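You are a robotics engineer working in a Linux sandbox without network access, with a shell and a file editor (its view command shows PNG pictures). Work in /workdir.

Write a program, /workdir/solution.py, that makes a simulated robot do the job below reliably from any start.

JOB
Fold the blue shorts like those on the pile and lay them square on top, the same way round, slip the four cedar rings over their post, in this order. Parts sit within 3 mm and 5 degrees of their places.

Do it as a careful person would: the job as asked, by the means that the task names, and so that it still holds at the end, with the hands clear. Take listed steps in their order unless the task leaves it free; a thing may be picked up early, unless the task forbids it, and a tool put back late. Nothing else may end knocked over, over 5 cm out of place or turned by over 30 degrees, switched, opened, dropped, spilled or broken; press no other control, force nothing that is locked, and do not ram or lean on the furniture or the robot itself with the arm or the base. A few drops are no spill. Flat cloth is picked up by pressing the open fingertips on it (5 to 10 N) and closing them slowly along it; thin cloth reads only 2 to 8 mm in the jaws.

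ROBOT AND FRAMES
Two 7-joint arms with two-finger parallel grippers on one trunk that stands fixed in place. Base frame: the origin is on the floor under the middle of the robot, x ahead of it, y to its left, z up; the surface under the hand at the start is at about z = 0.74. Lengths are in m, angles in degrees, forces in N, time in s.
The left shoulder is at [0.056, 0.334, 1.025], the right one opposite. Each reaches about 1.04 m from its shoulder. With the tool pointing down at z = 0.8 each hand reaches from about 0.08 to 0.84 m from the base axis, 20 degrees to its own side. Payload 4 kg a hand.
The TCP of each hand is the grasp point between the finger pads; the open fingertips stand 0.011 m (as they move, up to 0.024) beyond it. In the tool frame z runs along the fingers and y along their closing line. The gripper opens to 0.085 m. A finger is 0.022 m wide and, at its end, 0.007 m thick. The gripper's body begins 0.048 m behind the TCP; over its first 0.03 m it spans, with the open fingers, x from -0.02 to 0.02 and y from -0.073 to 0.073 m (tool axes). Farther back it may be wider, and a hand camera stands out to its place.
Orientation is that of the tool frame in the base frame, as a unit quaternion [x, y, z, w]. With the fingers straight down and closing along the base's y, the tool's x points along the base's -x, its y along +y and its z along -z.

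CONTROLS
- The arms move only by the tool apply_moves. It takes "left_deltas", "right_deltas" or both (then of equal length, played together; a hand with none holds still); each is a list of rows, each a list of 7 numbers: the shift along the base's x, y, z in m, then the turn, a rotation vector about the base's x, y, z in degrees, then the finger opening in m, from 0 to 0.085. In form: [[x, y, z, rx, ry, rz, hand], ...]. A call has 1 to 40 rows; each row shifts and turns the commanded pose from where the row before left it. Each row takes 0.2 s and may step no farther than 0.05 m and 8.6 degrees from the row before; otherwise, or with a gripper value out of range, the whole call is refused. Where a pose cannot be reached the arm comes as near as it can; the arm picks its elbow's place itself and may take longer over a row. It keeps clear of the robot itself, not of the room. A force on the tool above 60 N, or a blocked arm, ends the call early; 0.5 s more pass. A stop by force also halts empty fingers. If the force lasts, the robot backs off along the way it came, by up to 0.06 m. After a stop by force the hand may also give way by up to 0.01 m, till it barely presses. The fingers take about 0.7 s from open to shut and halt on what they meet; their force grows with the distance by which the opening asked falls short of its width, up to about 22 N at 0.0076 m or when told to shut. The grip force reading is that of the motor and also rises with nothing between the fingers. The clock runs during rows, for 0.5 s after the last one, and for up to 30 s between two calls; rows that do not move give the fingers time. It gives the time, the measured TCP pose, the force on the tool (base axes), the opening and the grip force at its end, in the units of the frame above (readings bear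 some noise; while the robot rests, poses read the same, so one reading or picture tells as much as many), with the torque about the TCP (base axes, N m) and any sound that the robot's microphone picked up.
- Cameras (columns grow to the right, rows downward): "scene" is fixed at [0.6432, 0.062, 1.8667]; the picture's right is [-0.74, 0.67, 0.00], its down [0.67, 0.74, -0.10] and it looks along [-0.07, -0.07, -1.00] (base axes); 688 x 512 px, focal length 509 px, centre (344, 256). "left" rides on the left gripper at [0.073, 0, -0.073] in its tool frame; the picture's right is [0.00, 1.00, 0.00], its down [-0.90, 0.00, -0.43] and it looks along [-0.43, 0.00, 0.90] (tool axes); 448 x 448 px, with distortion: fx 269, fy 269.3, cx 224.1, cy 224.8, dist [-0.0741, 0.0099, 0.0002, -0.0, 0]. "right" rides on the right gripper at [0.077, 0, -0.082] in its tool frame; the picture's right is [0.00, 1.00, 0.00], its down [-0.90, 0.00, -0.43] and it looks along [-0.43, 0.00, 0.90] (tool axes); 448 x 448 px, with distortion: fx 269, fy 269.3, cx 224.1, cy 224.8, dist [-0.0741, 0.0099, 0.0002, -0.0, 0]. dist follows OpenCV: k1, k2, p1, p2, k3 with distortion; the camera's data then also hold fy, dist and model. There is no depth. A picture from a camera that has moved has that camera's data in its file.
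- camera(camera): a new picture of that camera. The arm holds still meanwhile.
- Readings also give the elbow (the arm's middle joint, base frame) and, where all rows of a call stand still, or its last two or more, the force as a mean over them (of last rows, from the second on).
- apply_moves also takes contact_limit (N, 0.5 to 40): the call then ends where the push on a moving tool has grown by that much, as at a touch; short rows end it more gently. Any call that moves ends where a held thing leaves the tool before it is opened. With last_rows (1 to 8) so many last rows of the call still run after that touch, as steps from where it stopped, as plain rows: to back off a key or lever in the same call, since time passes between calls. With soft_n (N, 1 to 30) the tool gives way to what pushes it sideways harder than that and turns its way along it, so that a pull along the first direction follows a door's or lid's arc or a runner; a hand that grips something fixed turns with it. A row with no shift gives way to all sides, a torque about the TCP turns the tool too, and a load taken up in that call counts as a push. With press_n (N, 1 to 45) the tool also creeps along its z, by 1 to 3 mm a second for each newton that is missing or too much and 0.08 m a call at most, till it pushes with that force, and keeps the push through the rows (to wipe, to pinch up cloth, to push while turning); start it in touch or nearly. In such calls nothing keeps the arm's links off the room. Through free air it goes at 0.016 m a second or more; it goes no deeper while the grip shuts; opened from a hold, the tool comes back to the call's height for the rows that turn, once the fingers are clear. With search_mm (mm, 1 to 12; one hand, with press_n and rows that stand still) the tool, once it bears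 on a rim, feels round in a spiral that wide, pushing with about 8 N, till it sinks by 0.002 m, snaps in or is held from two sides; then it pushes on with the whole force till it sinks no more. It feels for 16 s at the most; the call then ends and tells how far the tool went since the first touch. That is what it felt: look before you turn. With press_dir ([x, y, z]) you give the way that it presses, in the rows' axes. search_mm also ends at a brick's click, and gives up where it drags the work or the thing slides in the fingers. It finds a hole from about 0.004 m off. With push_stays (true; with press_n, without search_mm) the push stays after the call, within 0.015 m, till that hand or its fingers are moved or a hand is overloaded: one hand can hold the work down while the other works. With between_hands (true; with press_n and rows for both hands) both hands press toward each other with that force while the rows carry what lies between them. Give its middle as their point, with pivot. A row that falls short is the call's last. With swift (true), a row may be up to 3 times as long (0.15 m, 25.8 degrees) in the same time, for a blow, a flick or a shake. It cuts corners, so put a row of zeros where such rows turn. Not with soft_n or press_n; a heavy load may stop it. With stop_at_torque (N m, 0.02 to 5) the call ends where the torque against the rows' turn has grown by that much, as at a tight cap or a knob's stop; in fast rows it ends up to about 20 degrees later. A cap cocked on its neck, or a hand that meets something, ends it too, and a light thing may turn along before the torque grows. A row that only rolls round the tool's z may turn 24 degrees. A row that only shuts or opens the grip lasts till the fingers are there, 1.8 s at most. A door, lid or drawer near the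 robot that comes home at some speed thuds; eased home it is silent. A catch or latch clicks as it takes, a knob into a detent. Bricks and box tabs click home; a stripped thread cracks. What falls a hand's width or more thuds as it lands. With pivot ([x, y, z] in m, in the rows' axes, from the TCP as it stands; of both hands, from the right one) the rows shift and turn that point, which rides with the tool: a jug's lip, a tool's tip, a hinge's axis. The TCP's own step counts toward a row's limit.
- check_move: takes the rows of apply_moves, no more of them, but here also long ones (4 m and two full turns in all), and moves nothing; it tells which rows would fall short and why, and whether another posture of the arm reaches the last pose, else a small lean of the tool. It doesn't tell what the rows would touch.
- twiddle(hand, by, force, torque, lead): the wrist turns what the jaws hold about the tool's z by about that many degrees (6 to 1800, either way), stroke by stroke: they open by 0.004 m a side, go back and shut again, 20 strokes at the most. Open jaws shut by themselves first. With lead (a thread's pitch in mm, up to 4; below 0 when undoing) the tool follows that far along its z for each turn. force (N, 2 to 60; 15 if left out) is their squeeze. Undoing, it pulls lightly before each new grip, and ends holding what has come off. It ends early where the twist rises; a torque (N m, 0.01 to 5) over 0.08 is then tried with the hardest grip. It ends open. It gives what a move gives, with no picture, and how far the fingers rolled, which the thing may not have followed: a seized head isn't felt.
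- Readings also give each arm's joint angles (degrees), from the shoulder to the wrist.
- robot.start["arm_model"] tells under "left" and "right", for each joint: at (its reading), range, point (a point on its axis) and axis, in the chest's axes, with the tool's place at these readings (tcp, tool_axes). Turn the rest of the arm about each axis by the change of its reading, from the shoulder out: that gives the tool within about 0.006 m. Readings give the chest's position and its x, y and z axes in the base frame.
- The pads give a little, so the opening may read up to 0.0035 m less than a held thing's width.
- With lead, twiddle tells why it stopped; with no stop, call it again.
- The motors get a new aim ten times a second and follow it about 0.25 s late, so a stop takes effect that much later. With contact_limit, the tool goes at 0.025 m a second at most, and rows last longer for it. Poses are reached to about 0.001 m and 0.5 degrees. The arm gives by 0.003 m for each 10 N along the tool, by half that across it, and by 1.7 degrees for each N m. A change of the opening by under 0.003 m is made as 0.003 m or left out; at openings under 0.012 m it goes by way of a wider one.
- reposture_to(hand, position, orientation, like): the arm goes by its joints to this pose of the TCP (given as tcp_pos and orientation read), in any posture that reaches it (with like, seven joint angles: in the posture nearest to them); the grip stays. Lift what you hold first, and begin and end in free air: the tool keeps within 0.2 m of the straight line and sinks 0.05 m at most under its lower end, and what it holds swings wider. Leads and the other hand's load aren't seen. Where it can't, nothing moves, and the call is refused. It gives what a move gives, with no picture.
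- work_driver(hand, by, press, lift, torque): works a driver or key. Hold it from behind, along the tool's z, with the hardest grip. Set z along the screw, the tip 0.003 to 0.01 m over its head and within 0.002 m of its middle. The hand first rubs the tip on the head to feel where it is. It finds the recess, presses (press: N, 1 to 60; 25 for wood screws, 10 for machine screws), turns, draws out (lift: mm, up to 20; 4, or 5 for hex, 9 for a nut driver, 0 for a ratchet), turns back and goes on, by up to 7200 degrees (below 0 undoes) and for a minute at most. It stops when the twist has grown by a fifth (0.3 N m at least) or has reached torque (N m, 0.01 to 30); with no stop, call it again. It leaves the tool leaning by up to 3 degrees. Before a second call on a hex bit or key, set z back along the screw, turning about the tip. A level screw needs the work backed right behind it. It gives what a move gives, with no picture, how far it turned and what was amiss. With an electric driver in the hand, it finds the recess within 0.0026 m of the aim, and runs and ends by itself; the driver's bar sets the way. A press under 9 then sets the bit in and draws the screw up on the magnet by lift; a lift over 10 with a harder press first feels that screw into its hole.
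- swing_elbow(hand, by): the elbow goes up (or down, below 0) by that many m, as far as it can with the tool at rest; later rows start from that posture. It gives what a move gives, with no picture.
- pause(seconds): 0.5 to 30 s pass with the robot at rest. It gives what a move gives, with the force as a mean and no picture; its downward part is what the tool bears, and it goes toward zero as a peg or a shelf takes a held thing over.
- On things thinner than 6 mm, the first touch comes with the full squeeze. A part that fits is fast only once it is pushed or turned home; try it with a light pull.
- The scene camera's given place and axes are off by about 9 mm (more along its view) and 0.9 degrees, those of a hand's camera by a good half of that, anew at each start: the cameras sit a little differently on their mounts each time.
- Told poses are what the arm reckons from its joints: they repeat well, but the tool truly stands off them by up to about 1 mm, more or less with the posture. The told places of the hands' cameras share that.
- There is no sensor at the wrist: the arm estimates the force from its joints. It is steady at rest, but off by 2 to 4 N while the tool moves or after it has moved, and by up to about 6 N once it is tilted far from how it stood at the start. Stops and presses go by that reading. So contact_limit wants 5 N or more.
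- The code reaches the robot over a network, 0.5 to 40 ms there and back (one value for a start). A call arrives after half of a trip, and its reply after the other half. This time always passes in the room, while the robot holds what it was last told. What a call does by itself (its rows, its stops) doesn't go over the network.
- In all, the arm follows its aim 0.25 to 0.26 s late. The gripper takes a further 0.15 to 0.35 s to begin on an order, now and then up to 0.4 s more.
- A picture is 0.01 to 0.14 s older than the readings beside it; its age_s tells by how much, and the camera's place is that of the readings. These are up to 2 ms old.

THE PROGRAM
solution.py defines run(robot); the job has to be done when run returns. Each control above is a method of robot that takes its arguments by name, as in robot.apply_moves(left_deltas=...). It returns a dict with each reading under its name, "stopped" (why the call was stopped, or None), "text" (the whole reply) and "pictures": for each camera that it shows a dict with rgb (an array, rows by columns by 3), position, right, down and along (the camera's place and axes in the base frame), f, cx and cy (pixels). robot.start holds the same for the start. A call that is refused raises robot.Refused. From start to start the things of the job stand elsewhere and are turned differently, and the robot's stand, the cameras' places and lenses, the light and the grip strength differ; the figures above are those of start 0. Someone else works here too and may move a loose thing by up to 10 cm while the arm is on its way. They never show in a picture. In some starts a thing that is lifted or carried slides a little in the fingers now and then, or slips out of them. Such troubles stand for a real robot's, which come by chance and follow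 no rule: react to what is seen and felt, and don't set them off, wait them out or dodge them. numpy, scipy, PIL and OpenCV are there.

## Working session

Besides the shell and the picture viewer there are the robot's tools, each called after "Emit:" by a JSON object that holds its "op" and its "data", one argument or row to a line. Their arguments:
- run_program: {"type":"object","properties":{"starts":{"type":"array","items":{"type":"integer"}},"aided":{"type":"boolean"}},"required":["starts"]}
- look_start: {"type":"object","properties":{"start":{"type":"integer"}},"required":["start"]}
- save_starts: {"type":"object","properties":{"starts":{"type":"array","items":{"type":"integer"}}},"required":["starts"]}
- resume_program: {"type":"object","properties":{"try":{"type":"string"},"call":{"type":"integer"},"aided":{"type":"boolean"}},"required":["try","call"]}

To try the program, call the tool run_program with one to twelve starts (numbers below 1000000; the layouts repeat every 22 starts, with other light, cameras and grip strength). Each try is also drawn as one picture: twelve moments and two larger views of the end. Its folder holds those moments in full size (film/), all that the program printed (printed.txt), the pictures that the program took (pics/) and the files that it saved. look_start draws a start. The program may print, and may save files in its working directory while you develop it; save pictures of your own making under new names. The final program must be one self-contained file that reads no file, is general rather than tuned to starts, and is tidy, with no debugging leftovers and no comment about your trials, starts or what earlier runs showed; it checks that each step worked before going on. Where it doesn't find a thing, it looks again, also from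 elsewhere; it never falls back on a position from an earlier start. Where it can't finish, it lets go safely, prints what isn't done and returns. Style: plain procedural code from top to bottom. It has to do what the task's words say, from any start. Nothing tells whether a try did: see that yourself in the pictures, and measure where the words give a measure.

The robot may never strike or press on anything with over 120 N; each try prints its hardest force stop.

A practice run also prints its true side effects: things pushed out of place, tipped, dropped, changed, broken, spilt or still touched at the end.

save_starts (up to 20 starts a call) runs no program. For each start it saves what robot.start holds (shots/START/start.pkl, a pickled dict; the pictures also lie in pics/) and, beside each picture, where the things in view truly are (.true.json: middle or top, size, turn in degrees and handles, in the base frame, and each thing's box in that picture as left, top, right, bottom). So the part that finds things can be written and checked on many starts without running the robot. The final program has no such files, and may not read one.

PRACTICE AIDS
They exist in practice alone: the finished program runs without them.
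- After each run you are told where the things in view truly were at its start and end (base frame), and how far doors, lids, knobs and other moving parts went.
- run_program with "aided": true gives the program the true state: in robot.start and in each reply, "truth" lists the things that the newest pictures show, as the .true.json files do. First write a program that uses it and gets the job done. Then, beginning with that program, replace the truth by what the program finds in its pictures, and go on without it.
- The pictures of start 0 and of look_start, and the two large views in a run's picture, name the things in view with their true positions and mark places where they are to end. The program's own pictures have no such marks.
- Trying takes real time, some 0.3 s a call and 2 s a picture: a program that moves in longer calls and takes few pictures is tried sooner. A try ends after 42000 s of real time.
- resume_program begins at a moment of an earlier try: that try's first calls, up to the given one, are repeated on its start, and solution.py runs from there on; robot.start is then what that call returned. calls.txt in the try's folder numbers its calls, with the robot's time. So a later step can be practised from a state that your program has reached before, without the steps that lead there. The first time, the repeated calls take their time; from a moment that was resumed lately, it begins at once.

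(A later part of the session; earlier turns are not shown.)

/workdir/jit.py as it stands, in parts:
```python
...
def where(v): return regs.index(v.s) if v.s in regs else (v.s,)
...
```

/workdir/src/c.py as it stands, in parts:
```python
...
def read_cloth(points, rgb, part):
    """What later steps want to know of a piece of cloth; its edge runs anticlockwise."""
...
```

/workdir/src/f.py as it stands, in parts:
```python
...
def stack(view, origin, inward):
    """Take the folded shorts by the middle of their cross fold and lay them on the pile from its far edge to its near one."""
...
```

View /workdir/v/a.png

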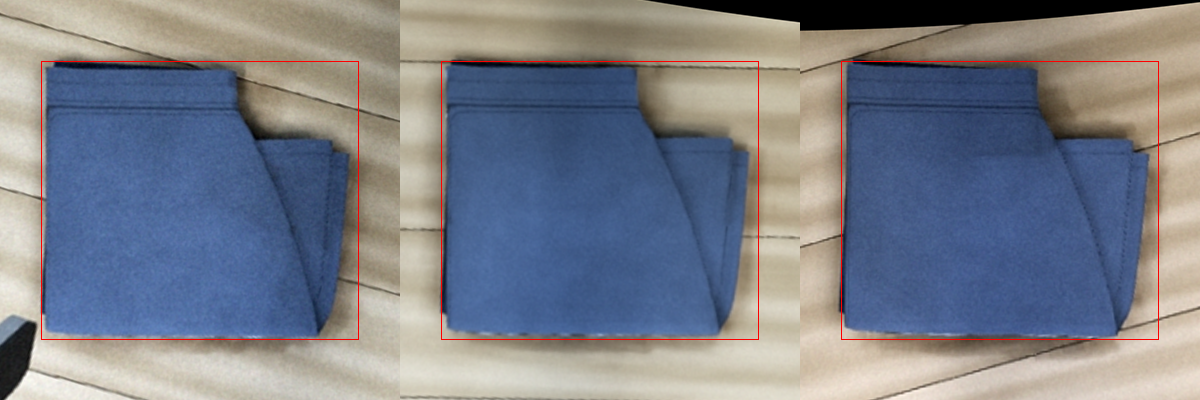

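```bash
cd /workdir && cat > real.py <<'E'
import glob,re,numpy as np,cv2,pickle
def views(pattern='runs/018_*'):
    out=[]
    for d in sorted(glob.glob('/workdir/'+pattern)):
        for l in open(d+'/log.txt'):
            g=re.match(r'VIEW (\d+) pic (\d+) ([\d.]+) (\{.*\})',l)
            if g and glob.glob(f'{d}/v{int(g[1]):02d}.npz'):
                z=np.load(f'{d}/v{int(g[1]):02d}.npz')
                if z['origin'][2]<.76: out.append(dict(name=d.split('start')[-1]+'.'+g[1],d=d,k=int(g[1]),pic=int(g[2]),truth=eval(g[4]),z=z))
    return out
def load(m,r):
    z=r['z']; n=z['mask'].shape[0]; s=np.arange(n)*m.CELL; P=z['origin']+np.stack(np.broadcast_arrays(s[:,None],s[None,:],0.),-1)
    return m.read_cloth(P,z['rgb'].astype(np.float32),z['mask'])
def crop(im,mask,n=160):
    c=np.argwhere(mask>0); c=(c.min(0)+c.max(0))/2; return np.ascontiguousarray(cv2.getRectSubPix(im,(2*n,2*n),(c[1],c[0]))[::-1,::-1])
E
python - <<'E'
from real import *
V={r['name']:r for r in views()}; print(len(V)); ims=[]
for n in '3.4 6.4 8.4 9.4 15.4 2.4 14.4 17.4 8.5 17.8 3.9 14.7'.split():
    z=V[n]['z']; g=np.log(z['rgb'].astype(np.float32).sum(-1)+20); m=z['mask'].astype(np.float32); b=cv2.GaussianBlur(g*m,(0,0),4)/(cv2.GaussianBlur(m,(0,0),4)+1e-6)
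    im=np.where(m>0,np.clip(140+(g-b)*900,0,255),255).astype(np.uint8); im=crop(im,m,155); cv2.putText(im,n,(2,12),0,.45,0); ims.append(im)
cv2.imwrite('v/a.png',np.vstack([np.hstack(ims[k:k+4]) for k in (0,4,8)]))
E
```

```text
69
```

View /workdir/v/a.png

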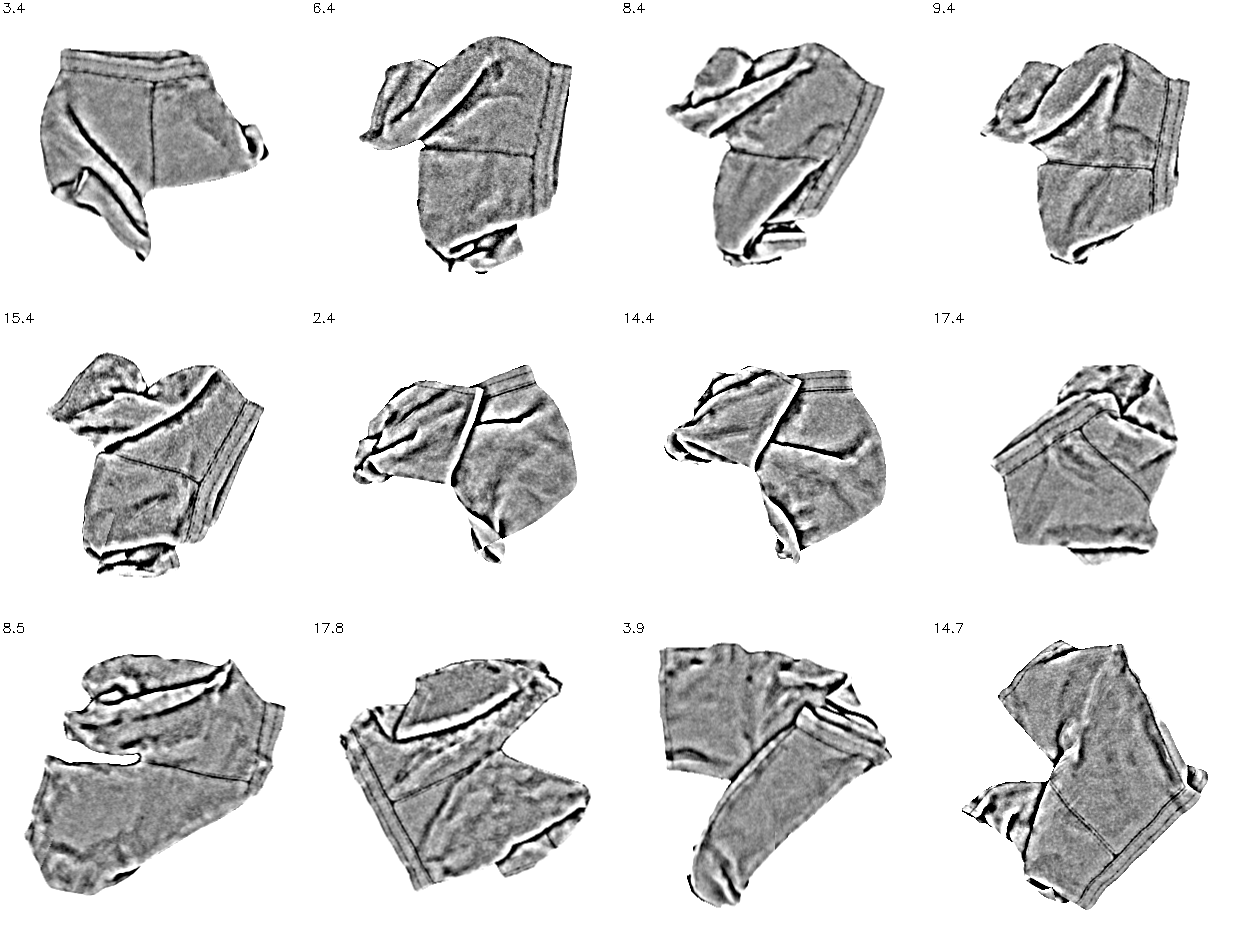

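```bash
cd /workdir && grep -h -B2 -A2 "taut" runs/015_*/printed.txt | grep -v TRUTH | cut -c1-330 | head -50; grep -h -i "stretch" runs/01[5-8]_*/log.txt runs/015_*/printed.txt | cut -c1-420 | head
```

```text
[pinched] t=11.3 real=127 l:[0.555, 0.026, 0.768] F[-1.1, 3.7, 11.3] g0.0092 r:[0.819, -0.071, 0.771] F[2.8, -0.7, 8.3] g0.0076
[up] t=14.3 real=226 l:[0.718, 0.14, 1.243] F[0.0, 1.2, -1.2] g0.0056 r:[0.719, -0.143, 1.241] F[0.9, -0.2, -1.9] g0.0063
[taut] t=22.1 real=594 l:[0.718, 0.212, 1.246] F[-0.8, -2.8, -1.4] g0.0059 r:[0.718, -0.214, 1.246] F[-0.3, 4.8, -1.4] g0.0069
     ["stopped in row 2 (right hand): the force on the tool changed by as much as was asked; the commanded pose now lies on the row's line, as far along as the tool got"]
sep 0.4056006226499205
--
[up] t=6.2 real=22 l:[0.501, 0.372, 1.013] F[0.2, 2.1, 2.0] g0.0 r:[0.474, -0.183, 1.005] F[0.3, 0.5, 2.0] g0.0
     ['left hand out of reach, approached as far as the arm can: row 1 (row 1: joint 6, 7 at its end (1 is at the shoulder); short by 0.006 m and 8.0 degrees)']
[taut] t=7.7 real=27 l:[0.501, 0.372, 1.013] F[0.3, 2.1, 2.0] g0.0 r:[0.49, -0.19, 1.022] F[-0.5, -0.5, 2.8] g0.0
     ['left hand out of reach, approached as far as the arm can: row 1 (row 1: joint 6, 7 at its end (1 is at the shoulder); short by 0.022 m and 8.0 degrees)']
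sep 0.542471385938876
--
[up] t=14.3 real=52 l:[0.495, 0.376, 1.02] F[1.1, 0.3, 2.8] g0.0 r:[0.519, -0.22, 1.006] F[1.1, -1.1, 1.4] g0.0
     ['left hand out of reach, approached as far as the arm can: row 1 (row 1: joint 6, 7 at its end (1 is at the shoulder); short by 0.006 m and 7.0 degrees)']
[taut] t=15.7 real=57 l:[0.495, 0.376, 1.02] F[1.5, 0.2, 2.9] g0.0 r:[0.533, -0.224, 1.022] F[1.9, -1.2, 1.1] g0.0
     ['left hand out of reach, approached as far as the arm can: row 1 (row 1: joint 6, 7 at its end (1 is at the shoulder); short by 0.022 m and 8.0 degrees)']
sep 0.5812989439538373
--
[up] t=22.4 real=80 l:[0.491, 0.378, 1.028] F[1.5, 0.6, 0.3] g0.0 r:[0.549, -0.244, 1.005] F[0.5, -0.9, 1.2] g0.0
     ['left hand out of reach, approached as far as the arm can: row 1 (row 1: joint 6, 7 at its end (1 is at the shoulder); short by 0.007 m and 7.0 degrees)']
[taut] t=23.7 real=84 l:[0.491, 0.378, 1.028] F[1.4, 0.7, 0.4] g0.0 r:[0.559, -0.248, 1.022] F[0.8, 0.0, 0.9] g0.0
     ['left hand out of reach, approached as far as the arm can: row 1 (row 1: joint 6, 7 at its end (1 is at the shoulder); short by 0.022 m and 8.0 degrees)']
sep 0.6087367334584484
--
[up] t=30.2 real=104 l:[0.486, 0.381, 1.036] F[3.1, -0.6, 3.1] g0.0 r:[0.567, -0.261, 1.006] F[0.9, -1.0, 1.0] g0.0
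     ['left hand out of reach, approached as far as the arm can: row 1 (row 1: joint 6, 7 at its end (1 is at the shoulder); short by 0.007 m and 7.0 degrees)']
[taut] t=31.6 real=108 l:[0.486, 0.381, 1.036] F[3.0, -0.2, 2.9] g0.0 r:[0.577, -0.262, 1.022] F[-0.9, -2.0, 1.3] g0.0
     ['left hand out of reach, approached as far as the arm can: row 1 (row 1: joint 6, 7 at its end (1 is at the shoulder); short by 0.022 m and 8.0 degrees)']
sep 0.628742722502534
--
[pinched] t=11.4 real=160 l:[0.555, 0.024, 0.768] F[0.8, -2.9, 10.6] g0.006 r:[0.818, -0.07, 0.769] F[1.5, 2.4, 5.1] g0.0216
[up] t=15.1 real=250 l:[0.717, 0.141, 1.243] F[-0.7, -2.6, -2.5] g0.0056 r:[0.719, -0.143, 1.245] F[1.1, 0.8, 0.7] g0.0
[taut] t=24.2 real=639 l:[0.72, 0.28, 1.25] F[1.4, -1.6, -1.2] g0.0056 r:[0.72, -0.28, 1.251] F[0.5, 2.0, -0.1] g0.0
sep 0.5396010364536505
--
     ['stopped in row 2 (right hand): the force on the tool passed its limit at 74 N (the readings are from after the stop) (hand on the other arm); the commanded pose is now the measured one']
[up] t=42.8 real=1220 l:[0.719, 0.142, 1.25] F[0.4, -2.7, 0.9] g0.0 r:[0.718, -0.14, 1.247] F[0.9, 0.1, 0.8] g0.0
[taut] t=49.6 real=1246 l:[0.719, 0.279, 1.251] F[1.7, -1.8, -1.1] g0.0 r:[0.72, -0.281, 1.25] F[1.7, 1.7, 1.1] g0.0
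sep 0.5398007324039511
--
[pinched] t=66.9 real=1630 l:[0.692, 0.355, 0.769] F[13.1, 7.5, 7.8] g0.0 r:[0.729, 0.261, 0.768] F[-8.1, -8.7, 17.6] g0.0072
[up] t=72.0 real=1837 l:[0.711, 0.137, 1.239] F[1.4, -2.6, 0.3] g0.0 r:[0.719, -0.142, 1.235] F[2.4, -0.3, -2.0] g0.0048
[taut] t=79.0 real=2085 l:[0.72, 0.278, 1.25] F[-0.3, -2.8, 0.9] g0.0 r:[0.72, -0.282, 1.25] F[0.4, 1.5, -1.0] g0.0048
sep 0.539600035739813
--
     ['left hand out of reach, approached as far as the arm can: row 1 (row 1: the arm would meet the other arm; short by 0.031 m and 1.0 degrees)']
[up] t=94.8 real=2375 l:[0.72, 0.142, 1.25] F[1.3, -1.9, 0.8] g0.0 r:[0.719, -0.14, 1.251] F[1.0, 0.3, 2.1] g0.0
[taut] t=100.9 real=2388 l:[0.72, 0.28, 1.249] F[0.7, -1.8, -0.8] g0.0 r:[0.72, -0.281, 1.25] F[1.6, 0.9, 1.3] g0.0
sep 0.5408012927945155
--
   MOVE! t=332.4 real=3505 l:[0.41, -0.352, 0.774] lean10 F[1.5, 1.1, 0.2] g0.03 r:[0.418, -0.538, 0.772] lean1 F[-0.7, 0.8, 1.3] g0.0321 ['left hand out of reach, approached as far as the arm can: row 1 (row 1: the arm is stretched; short by 0.0 m and 3.0 degrees)']
   MOVE! t=222.6 real=1965 l:[0.897, -0.072, 0.77] lean44 F[-0.7, -4.4, 2.6] g0.0312 r:[0.68, -0.149, 0.786] lean62 F[-0.2, 2.4, 0.5] g0.0323 ['left hand out of reach, approached as far as the arm can: row 1 (row 1: the arm is stretched; short by 0.0 m and 3.0 degrees)']
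```

```bash
cd /workdir && for s in 33 55 77 99 121 143 165 187 209 231 253; do echo "== $s"; grep -A1 "^\[taut\|^\[hang\|^\[laid" runs/015_start$s/printed.txt | grep -v "TRUTH\|^--" | cut -c1-150 | head -5; done
```

```text
== 33
[taut] t=18.2 real=497 l:[0.718, 0.212, 1.246] F[-1.2, -4.9, 0.0] g0.0057 r:[0.72, -0.214, 1.248] F[-0.9, 4.7, -1.6] g0.0057
     ["stopped in row 2 (right hand): the force on the tool changed by as much as was asked; the commanded pose now lies on the row's line, as far alo
[hang] t=38.2 real=1311 l:[0.897, 0.212, 1.251] F[1.1, -1.6, -1.2] g0.0073 r:[0.59, 0.21, 1.247] F[1.6, -0.5, 2.2] g0.0
     ['stopped in row 16 (right hand): the held thing left the tool; the commanded pose is now the measured one']
[laid] t=44.1 real=1575 l:[0.897, -0.12, 0.775] F[0.4, -0.3, 0.5] g0.0073 r:[0.594, -0.119, 0.773] F[0.0, 1.1, -0.4] g0.0
== 55
[taut] t=23.0 real=668 l:[0.719, 0.21, 1.246] F[0.0, -3.4, 0.3] g0.0056 r:[0.719, -0.212, 1.245] F[1.2, 3.8, 0.0] g0.0072
     ["stopped in row 2 (right hand): the force on the tool changed by as much as was asked; the commanded pose now lies on the row's line, as far alo
[hang] t=43.4 real=1568 l:[0.875, 0.208, 1.236] F[-25.2, -1.1, 3.6] g0.0088 r:[0.608, 0.201, 1.242] F[24.5, -1.3, -2.3] g0.0048
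[laid] t=46.6 real=1654 l:[0.908, 0.3, 1.248] F[-0.2, 0.6, 1.5] g0.0084 r:[0.584, 0.302, 1.242] F[2.6, -0.7, 1.8] g0.0
     ['stopped in row 3 (right hand): the held thing left the tool; the commanded pose is now the measured one']
== 77
[hang] t=35.6 real=1068 l:[0.892, 0.211, 1.253] F[-8.1, -2.5, -4.4] g0.0088 r:[0.594, 0.205, 1.244] F[11.4, -0.4, -4.0] g0.002
[laid] t=43.1 real=1430 l:[0.891, -0.126, 0.772] F[-15.1, -0.3, -0.5] g0.0088 r:[0.595, -0.115, 0.781] F[17.3, 1.0, -0.1] g0.0023
[hang] t=67.7 real=2076 l:[0.518, 0.23, 1.066] F[1.5, -1.2, -0.7] g0.004 r:[0.521, -0.121, 1.018] F[0.5, 0.1, -2.1] g0.006
[hang] t=84.6 real=2309 l:[0.763, -0.081, 0.857] F[0.5, -1.3, 0.2] g0.0 r:[0.67, -0.141, 0.851] F[-0.9, -0.1, 0.7] g0.0
     ['stopped in row 3 (left hand): the held thing left the tool; the commanded pose is now the measured one']
== 99
[taut] t=20.0 real=576 l:[0.719, 0.225, 1.247] F[2.3, -3.0, -3.5] g0.0057 r:[0.719, -0.225, 1.248] F[1.0, 2.0, -1.2] g0.0032
     ["stopped in row 3 (left hand): the force on the tool changed by as much as was asked; the commanded pose now lies on the row's line, as far alon
[hang] t=40.6 real=1334 l:[0.894, 0.215, 1.249] F[-4.9, 0.3, -0.7] g0.0061 r:[0.593, 0.206, 1.25] F[4.7, -0.6, 0.1] g0.0044
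[laid] t=45.5 real=1569 l:[0.894, -0.123, 0.772] F[-6.7, 0.8, 1.1] g0.0048 r:[0.597, -0.117, 0.777] F[7.5, -0.5, -1.2] g0.0032
[hang] t=70.9 real=2250 l:[0.362, 0.459, 0.98] F[2.7, 1.1, 0.6] g0.0407 r:[0.949, -0.399, 1.238] F[-0.1, -0.3, -0.7] g0.0092
== 121
[taut] t=22.1 real=594 l:[0.718, 0.212, 1.246] F[-0.8, -2.8, -1.4] g0.0059 r:[0.718, -0.214, 1.246] F[-0.3, 4.8, -1.4] g0.0069
     ["stopped in row 2 (right hand): the force on the tool changed by as much as was asked; the commanded pose now lies on the row's line, as far alo
[hang] t=40.6 real=1309 l:[0.881, 0.211, 1.242] F[-24.6, 1.1, -1.6] g0.0079 r:[0.609, 0.199, 1.244] F[24.3, -1.1, -1.8] g0.0036
[laid] t=49.9 real=1638 l:[0.91, -0.044, 0.836] F[0.7, 0.6, 1.5] g0.0026 r:[0.574, -0.034, 0.837] F[2.4, 0.2, -0.3] g0.0
     ['stopped in row 17 (right hand): the held thing left the tool; the commanded pose is now the measured one']
== 143
[taut] t=7.7 real=27 l:[0.501, 0.372, 1.013] F[0.3, 2.1, 2.0] g0.0 r:[0.49, -0.19, 1.022] F[-0.5, -0.5, 2.8] g0.0
     ['left hand out of reach, approached as far as the arm can: row 1 (row 1: joint 6, 7 at its end (1 is at the shoulder); short by 0.022 m and 8.0 
[taut] t=15.7 real=57 l:[0.495, 0.376, 1.02] F[1.5, 0.2, 2.9] g0.0 r:[0.533, -0.224, 1.022] F[1.9, -1.2, 1.1] g0.0
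     ['left hand out of reach, approached as far as the arm can: row 1 (row 1: joint 6, 7 at its end (1 is at the shoulder); short by 0.022 m and 8.0 
[taut] t=23.7 real=84 l:[0.491, 0.378, 1.028] F[1.4, 0.7, 0.4] g0.0 r:[0.559, -0.248, 1.022] F[0.8, 0.0, 0.9] g0.0
== 165
[taut] t=24.2 real=639 l:[0.72, 0.28, 1.25] F[1.4, -1.6, -1.2] g0.0056 r:[0.72, -0.28, 1.251] F[0.5, 2.0, -0.1] g0.0
sep 0.5396010364536505
[taut] t=49.6 real=1246 l:[0.719, 0.279, 1.251] F[1.7, -1.8, -1.1] g0.0 r:[0.72, -0.281, 1.25] F[1.7, 1.7, 1.1] g0.0
sep 0.5398007324039511
[taut] t=79.0 real=2085 l:[0.72, 0.278, 1.25] F[-0.3, -2.8, 0.9] g0.0 r:[0.72, -0.282, 1.25] F[0.4, 1.5, -1.0] g0.0048
== 187
[taut] t=19.5 real=548 l:[0.719, 0.212, 1.246] F[1.1, -3.7, -1.5] g0.0059 r:[0.719, -0.214, 1.248] F[0.5, 5.9, -2.1] g0.007
     ["stopped in row 2 (right hand): the force on the tool changed by as much as was asked; the commanded pose now lies on the row's line, as far alo
[hang] t=40.5 real=1372 l:[0.888, 0.209, 1.253] F[-18.3, -1.2, -0.2] g0.009 r:[0.606, 0.203, 1.245] F[19.5, 1.8, -2.2] g0.0031
[laid] t=46.6 real=1590 l:[0.904, -0.118, 0.77] F[1.4, -0.7, 1.2] g0.0027 r:[0.58, -0.112, 0.776] F[0.9, 0.8, 0.4] g0.0
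     ['stopped in row 19 (right hand): the held thing left the tool; the commanded pose is now the measured one']
== 209
[taut] t=31.4 real=175 l:[0.72, 0.28, 1.25] F[1.2, -5.8, -0.8] g0.0 r:[0.72, -0.28, 1.249] F[0.5, -2.4, -0.7] g0.0
sep 0.5407028535686259
[taut] t=65.5 real=325 l:[0.719, 0.281, 1.249] F[2.6, -4.6, -2.3] g0.0 r:[0.719, -0.281, 1.25] F[0.3, 0.1, 2.2] g0.0
sep 0.5412015057000471
[taut] t=99.7 real=594 l:[0.72, 0.279, 1.25] F[0.3, -4.0, -1.7] g0.0 r:[0.72, -0.28, 1.25] F[1.4, -0.8, 2.9] g0.0
== 231
[hang] t=34.4 real=934 l:[0.898, 0.219, 1.25] F[-1.7, -1.5, -2.0] g0.004 r:[0.592, 0.204, 1.249] F[3.8, -1.6, -1.7] g0.004
[laid] t=39.7 real=1259 l:[0.896, -0.122, 0.776] F[-4.4, 2.0, -0.3] g0.004 r:[0.594, -0.121, 0.775] F[3.9, 0.0, 3.2] g0.0036
[hang] t=74.0 real=2261 l:[0.519, 0.305, 1.07] F[0.1, 1.1, 0.2] g0.0 r:[0.515, -0.121, 1.011] F[-0.1, -0.7, -0.6] g0.0048
[hang] t=91.8 real=2593 l:[0.361, 0.46, 0.981] F[0.7, 0.0, -0.7] g0.0504 r:[0.712, -0.154, 1.002] F[1.0, -1.6, 1.5] g0.0
     ['stopped in row 7 (right hand): the held thing left the tool; the commanded pose is now the measured one']
== 253
[taut] t=35.9 real=208 l:[0.72, 0.279, 1.25] F[-1.3, 0.4, -0.4] g0.0 r:[0.72, -0.279, 1.251] F[-1.7, 0.1, 0.9] g0.0
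sep 0.5384004477075569
[taut] t=69.5 real=448 l:[0.719, 0.28, 1.25] F[0.4, 1.2, -0.5] g0.0 r:[0.719, -0.28, 1.249] F[-1.4, -0.8, -0.1] g0.0
sep 0.5403015170423867
[taut] t=105.2 real=679 l:[0.72, 0.28, 1.25] F[-0.6, -0.4, -0.7] g0.0 r:[0.72, -0.28, 1.25] F[0.3, -0.2, 0.2] g0.0
```

```bash
cd /workdir && wc -l src/*.py && cat all.sh && cat src/m.py
```

```text
    45 src/a1.py
    56 src/base0.py
    68 src/base1.py
    22 src/base2.py
   164 src/c.py
    69 src/d.py
    13 src/e1.py
    23 src/e2.py
    15 src/e3.py
    20 src/e4.py
    27 src/e5.py
    31 src/e6.py
    33 src/e7.py
    43 src/e8.py
   131 src/e9.py
   313 src/f.py
   122 src/l.py
   255 src/m.py
   162 src/p.py
   210 src/r.py
   118 src/s.py
     7 src/v1.py
    20 src/z.py
  1967 total
#!/bin/bash
cd /workdir; ./mk.sh src/m.py src/p.py src/c.py src/s.py src/r.py src/l.py src/f.py src/z.py "$@"
"""Fold the shorts like those on the pile, lay them on top, then slip the cedar rings over their post."""
import cv2
import numpy as np
from scipy.ndimage import gaussian_filter1d
from scipy.optimize import least_squares, minimize
from scipy.spatial.transform import Rotation

UP = np.array([0.0, 0.0, 1.0])
HANDS = ("left", "right")
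SIDE = {"left": 1, "right": -1}
UPPER_ARM, FOREARM, WRIST = 0.4208, 0.3143, 0.3095
OPEN, HOVER = 0.085, 0.16
TABLE, TABLE_LENGTH, TABLE_DEPTH = 0.74, 1.6, 0.72
RING_RADIUS, RING_THICKNESS, POST_RADIUS, POST_HEIGHT = 0.021, 0.015, 0.042, 0.085
WAIST, LENGTH, FOLDED_LENGTH, FOLDED_WIDTH, PILE_HEIGHT = 0.356, 0.46, 0.26, 0.29, 0.032
# Outlines as (ahead, to the right): the shorts folded once, from the waist, and twice, from the cross fold.
HALVED = np.array([(0, 0), (0.28, 0), (0.46, 0.03), (0.46, 0.285), (0.26, 0.27), (0.04, 0.186), (0, 0.182)])
FOLDED = np.array([(0, 0), (0.26, 0), (0.258, 0.184), (0.221, 0.186), (0.19, 0.204), (0.191, 0.278),
                   (0.178, 0.28), (0.178, 0.294), (0.04, 0.282), (0, 0.272)])
CELL, STEPS = 0.002, 30
now = {}


# ---------------------------------------------------------------- geometry

def unit(v):
    return v / np.maximum(np.linalg.norm(v, axis=-1, keepdims=True), 1e-9)


def way(degrees):
    angle = np.radians(degrees)
    return np.stack([np.cos(angle), np.sin(angle), 0 * angle], -1)


def heading(v):
    return np.degrees(np.arctan2(v[..., 1], v[..., 0]))


def wrap(degrees):
    return (degrees + 180) % 360 - 180


def at(p, z=0.0):
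    return p * [1, 1, 0] + z * UP


def leftward(v):
    return np.cross(UP, v)


def dot(a, b):
    return (a * b).sum(-1)


def span(a, b):
    return np.linalg.norm(at(a - b), axis=-1)


def over(value, limit):
    return np.maximum(value - limit, 0)


def frame(z, x):
    z = unit(z)
    x = unit(x - z * (x @ z))
    return Rotation.from_matrix(np.stack([x, np.cross(z, x), z], 1))


def turn(axis, degrees):
    return Rotation.from_rotvec(unit(np.asarray(axis, float)) * np.radians(degrees))


def depth_in(points, origin, ahead, lengthwise, leftwise):
    """How deep points lie in a level rectangle, given by its ranges ahead of and to the left of an origin."""
    a, b = dot(points - origin, ahead), dot(points - origin, leftward(ahead))
    return over(np.min([a - lengthwise[0], lengthwise[1] - a, b - leftwise[0], leftwise[1] - b], 0), 0)


# ---------------------------------------------------------------- arms

def shoulder(hand):
    return now["shoulder"][hand]


def other(hand):
    return "right" if hand == "left" else "left"


def nearest(*points):
    return min(HANDS, key=lambda hand: max(span(p, shoulder(hand)) for p in points))


def position(hand):
    return np.array(now["reading"][hand + "_tcp_pos"])


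def orientation(hand):
    return Rotation.from_quat(now["reading"][hand + "_orientation"])


def gap(hand):
    return now["reading"][hand + "_finger_gap"]


def elbow_for(wrist):
    """The raised elbow for a wrist, both measured from the shoulder."""
    reach = np.clip(np.linalg.norm(wrist, axis=-1, keepdims=True), 0.2, UPPER_ARM + FOREARM - 0.001)
    along = unit(wrist)
    base = (UPPER_ARM ** 2 - FOREARM ** 2 + reach ** 2) / (2 * reach)
    return base * along + np.sqrt(UPPER_ARM ** 2 - base ** 2) * unit(UP - along * along[..., 2:])


def slack(hand, p, rotation):
    """How far (m) a pose of the tool is inside the arm's limits."""
    z = rotation.apply(UP)
    wrist = p - WRIST * z - shoulder(hand)
    reach = np.linalg.norm(wrist)
    bend = np.degrees(np.arccos(np.clip(unit(wrist - elbow_for(wrist)) @ z, -1, 1)))
    return min(UPPER_ARM + FOREARM - 0.012 - reach, reach - 0.27, (110 - bend) / 300)


def posture(hand, p, rotation):
    """Joint angles for a pose, with the elbow up."""
    wrist = p - WRIST * rotation.apply(UP) - shoulder(hand)
    upper, fore = unit(elbow_for(wrist)), unit(wrist - elbow_for(wrist))
    bend = np.degrees(np.arccos(upper @ fore))
    upper_frame = frame(upper, fore)
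    hand_frame = (upper_frame * turn([0, 1, 0], bend)).inv() * rotation * turn(UP, 180)
    angles = []
    for joint in (upper_frame, hand_frame):
        a, b, c = joint.as_euler("ZYZ", degrees=True)
        angles.append((wrap(a + 180), -b, wrap(c + 180)) if abs(c if joint is upper_frame else a) > 90 else (a, b, c))
    (a, b, c), (d, e, f) = angles
    return [float(q) for q in (-SIDE[hand] * a, b, SIDE[hand] * c, bend, SIDE[hand] * d, e, SIDE[hand] * f)]


def lean_needed(hand, p, rotation, axis, most=110):
    """The least turn of the tool about an axis with which the arm reaches p."""
    options = []
    for lean in sorted(range(-50, most + 1, 2), key=abs):
        options.append((slack(hand, p, turn(axis, lean) * rotation), lean))
        if options[-1][0] > 0:
            break
    return max(options)[1]


def reaching(hand, p, rotation):
    """The rotation, tipped away from the shoulder or toward it as far as the reach needs."""
    axis = np.cross(rotation.apply(UP), p - shoulder(hand))
    return turn(axis, lean_needed(hand, p, rotation, axis)) * rotation


def upright(yaw):
    """Fingers straight down, with the camera on the side of this heading."""
    return frame(-UP, way(yaw))


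def level(hand, p, closing, least=0):
    """Fingers that close level along a direction, the camera outward, leaning as far as the reach needs."""
    toward = leftward(closing) * (1 if leftward(closing) @ (p - shoulder(hand)) >= 0 else -1)
    axis, rotation = -leftward(toward), upright(heading(toward))
    return turn(axis, max(least, lean_needed(hand, p, rotation, axis, 64))) * rotation


def lean_of(rotation):
    return np.degrees(np.arccos(np.clip(-rotation.apply(UP)[2], -1, 1)))


def yaw_of(rotation):
    return heading((turn(np.cross(rotation.apply(UP), -UP), lean_of(rotation)) * rotation).apply([1, 0, 0]))


def outward(hand, p):
    return heading(p - shoulder(hand))


def tip_length(opening):
    """How far the fingertips stand beyond the TCP."""
    return 0.024 - 0.93 * (0.057 - np.sqrt(0.057 ** 2 - (opening / 2 - 0.005) ** 2))


def tip_offset(rotation, opening):
    """From the TCP to the lowest point of the fingertips, midway between them."""
    x, _, z = rotation.as_matrix().T
    return z * tip_length(opening) - x * 0.010 * np.clip(4 * x[2], -1, 1)


def hangs_below(rotation, opening):
    """How far the lowest of fingertips, knuckles and camera lies under the TCP."""
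    parts = [(0.011, opening / 2 + 0.007, tip_length(opening)), (0.02, 0.063 + 0.12 * opening, -0.048)]
    corners = [(sx * x, sy * y, z) for x, y, z in parts for sx in (1, -1) for sy in (1, -1)]
    return -rotation.apply(corners + [(0.11, 0.03, -0.065), (0.11, -0.03, -0.065)])[:, 2].min()


def move(ways, step=0.048, **options):
    """Play waypoints (position, rotation, opening, least rows) for one or both hands. None keeps a value."""
    last = {h: (position(h), orientation(h), now["opening"][h]) for h in ways}
    rows = {h: [] for h in ways}
    for points in zip(*ways.values()):
        count, steps = 1, {}
        for h, point in zip(ways, points):
            point = (*point, None, None, None)
            goal = [old if new is None else new for old, new in zip(last[h], point)]
            shift, roll = goal[0] - last[h][0], (goal[1] * last[h][1].inv()).as_rotvec(degrees=True)
            count = max(count, np.linalg.norm(shift) / step, np.linalg.norm(roll) / 8.4, point[3] or 1)
            steps[h], last[h] = (shift, roll, last[h][2], goal[2]), goal
        count = int(np.ceil(count))
        for h, (shift, roll, first, final) in steps.items():
            for opening in np.linspace(first, final, count + 1)[1:]:
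                rows[h].append([float(v) for v in (*shift / count, *roll / count, opening)])
    for first in range(0, len(rows[h]), 40):
        part = {h: rows[h][first:first + 40] for h in ways}
        now["reading"] = now["robot"].apply_moves(**{h + "_deltas": part[h] for h in ways}, **options)
        now["opening"].update({h: part[h][-1][6] for h in ways})
        if now["reading"]["stopped"]:
            return False
    return all(np.linalg.norm(position(h) - last[h][0]) < 0.025 for h in ways)


def go(hand, p=None, rotation=None, opening=None, rows=None, **options):
    return move({hand: [(p, rotation, opening, rows)]}, **options)


def rise(hand):
    """Take an empty hand straight up to where it can travel, and open it."""
    p = at(position(hand), max(position(hand)[2], TABLE + HOVER))
    if p[2] > position(hand)[2] + 0.025 or now["opening"][hand] < OPEN:
        go(hand, p, reaching(hand, p, orientation(hand)), OPEN)


def travel(hand, p, rotation):
    """Bring an empty hand through free air to a pose, in the usual posture."""
    robot = now["robot"]
    rise(hand)
    try:
        now["reading"] = robot.reposture_to(hand=hand, position=[float(v) for v in p],
                                            orientation=[float(v) for v in rotation.as_quat()],
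                                            like=posture(hand, p, rotation))
    except robot.Refused:
        go(hand, p, rotation)
    return np.linalg.norm(position(hand) - p) < 0.01


def rest(hand):
    p = shoulder(hand) + 0.40 * way(35 * SIDE[hand])
    if np.linalg.norm(position(hand) - p) > 0.01:
        travel(hand, p, upright(35 * SIDE[hand]))


def begin(robot):
    start = robot.start
    now.update(robot=robot, reading=start, opening={}, shoulder={}, mount={c: np.zeros(6) for c in start["pictures"]})
    for hand in HANDS:
        now["shoulder"][hand] = np.add(start["chest position"], start["arm_model"][hand]["point"][1])
        now["opening"][hand] = OPEN
```

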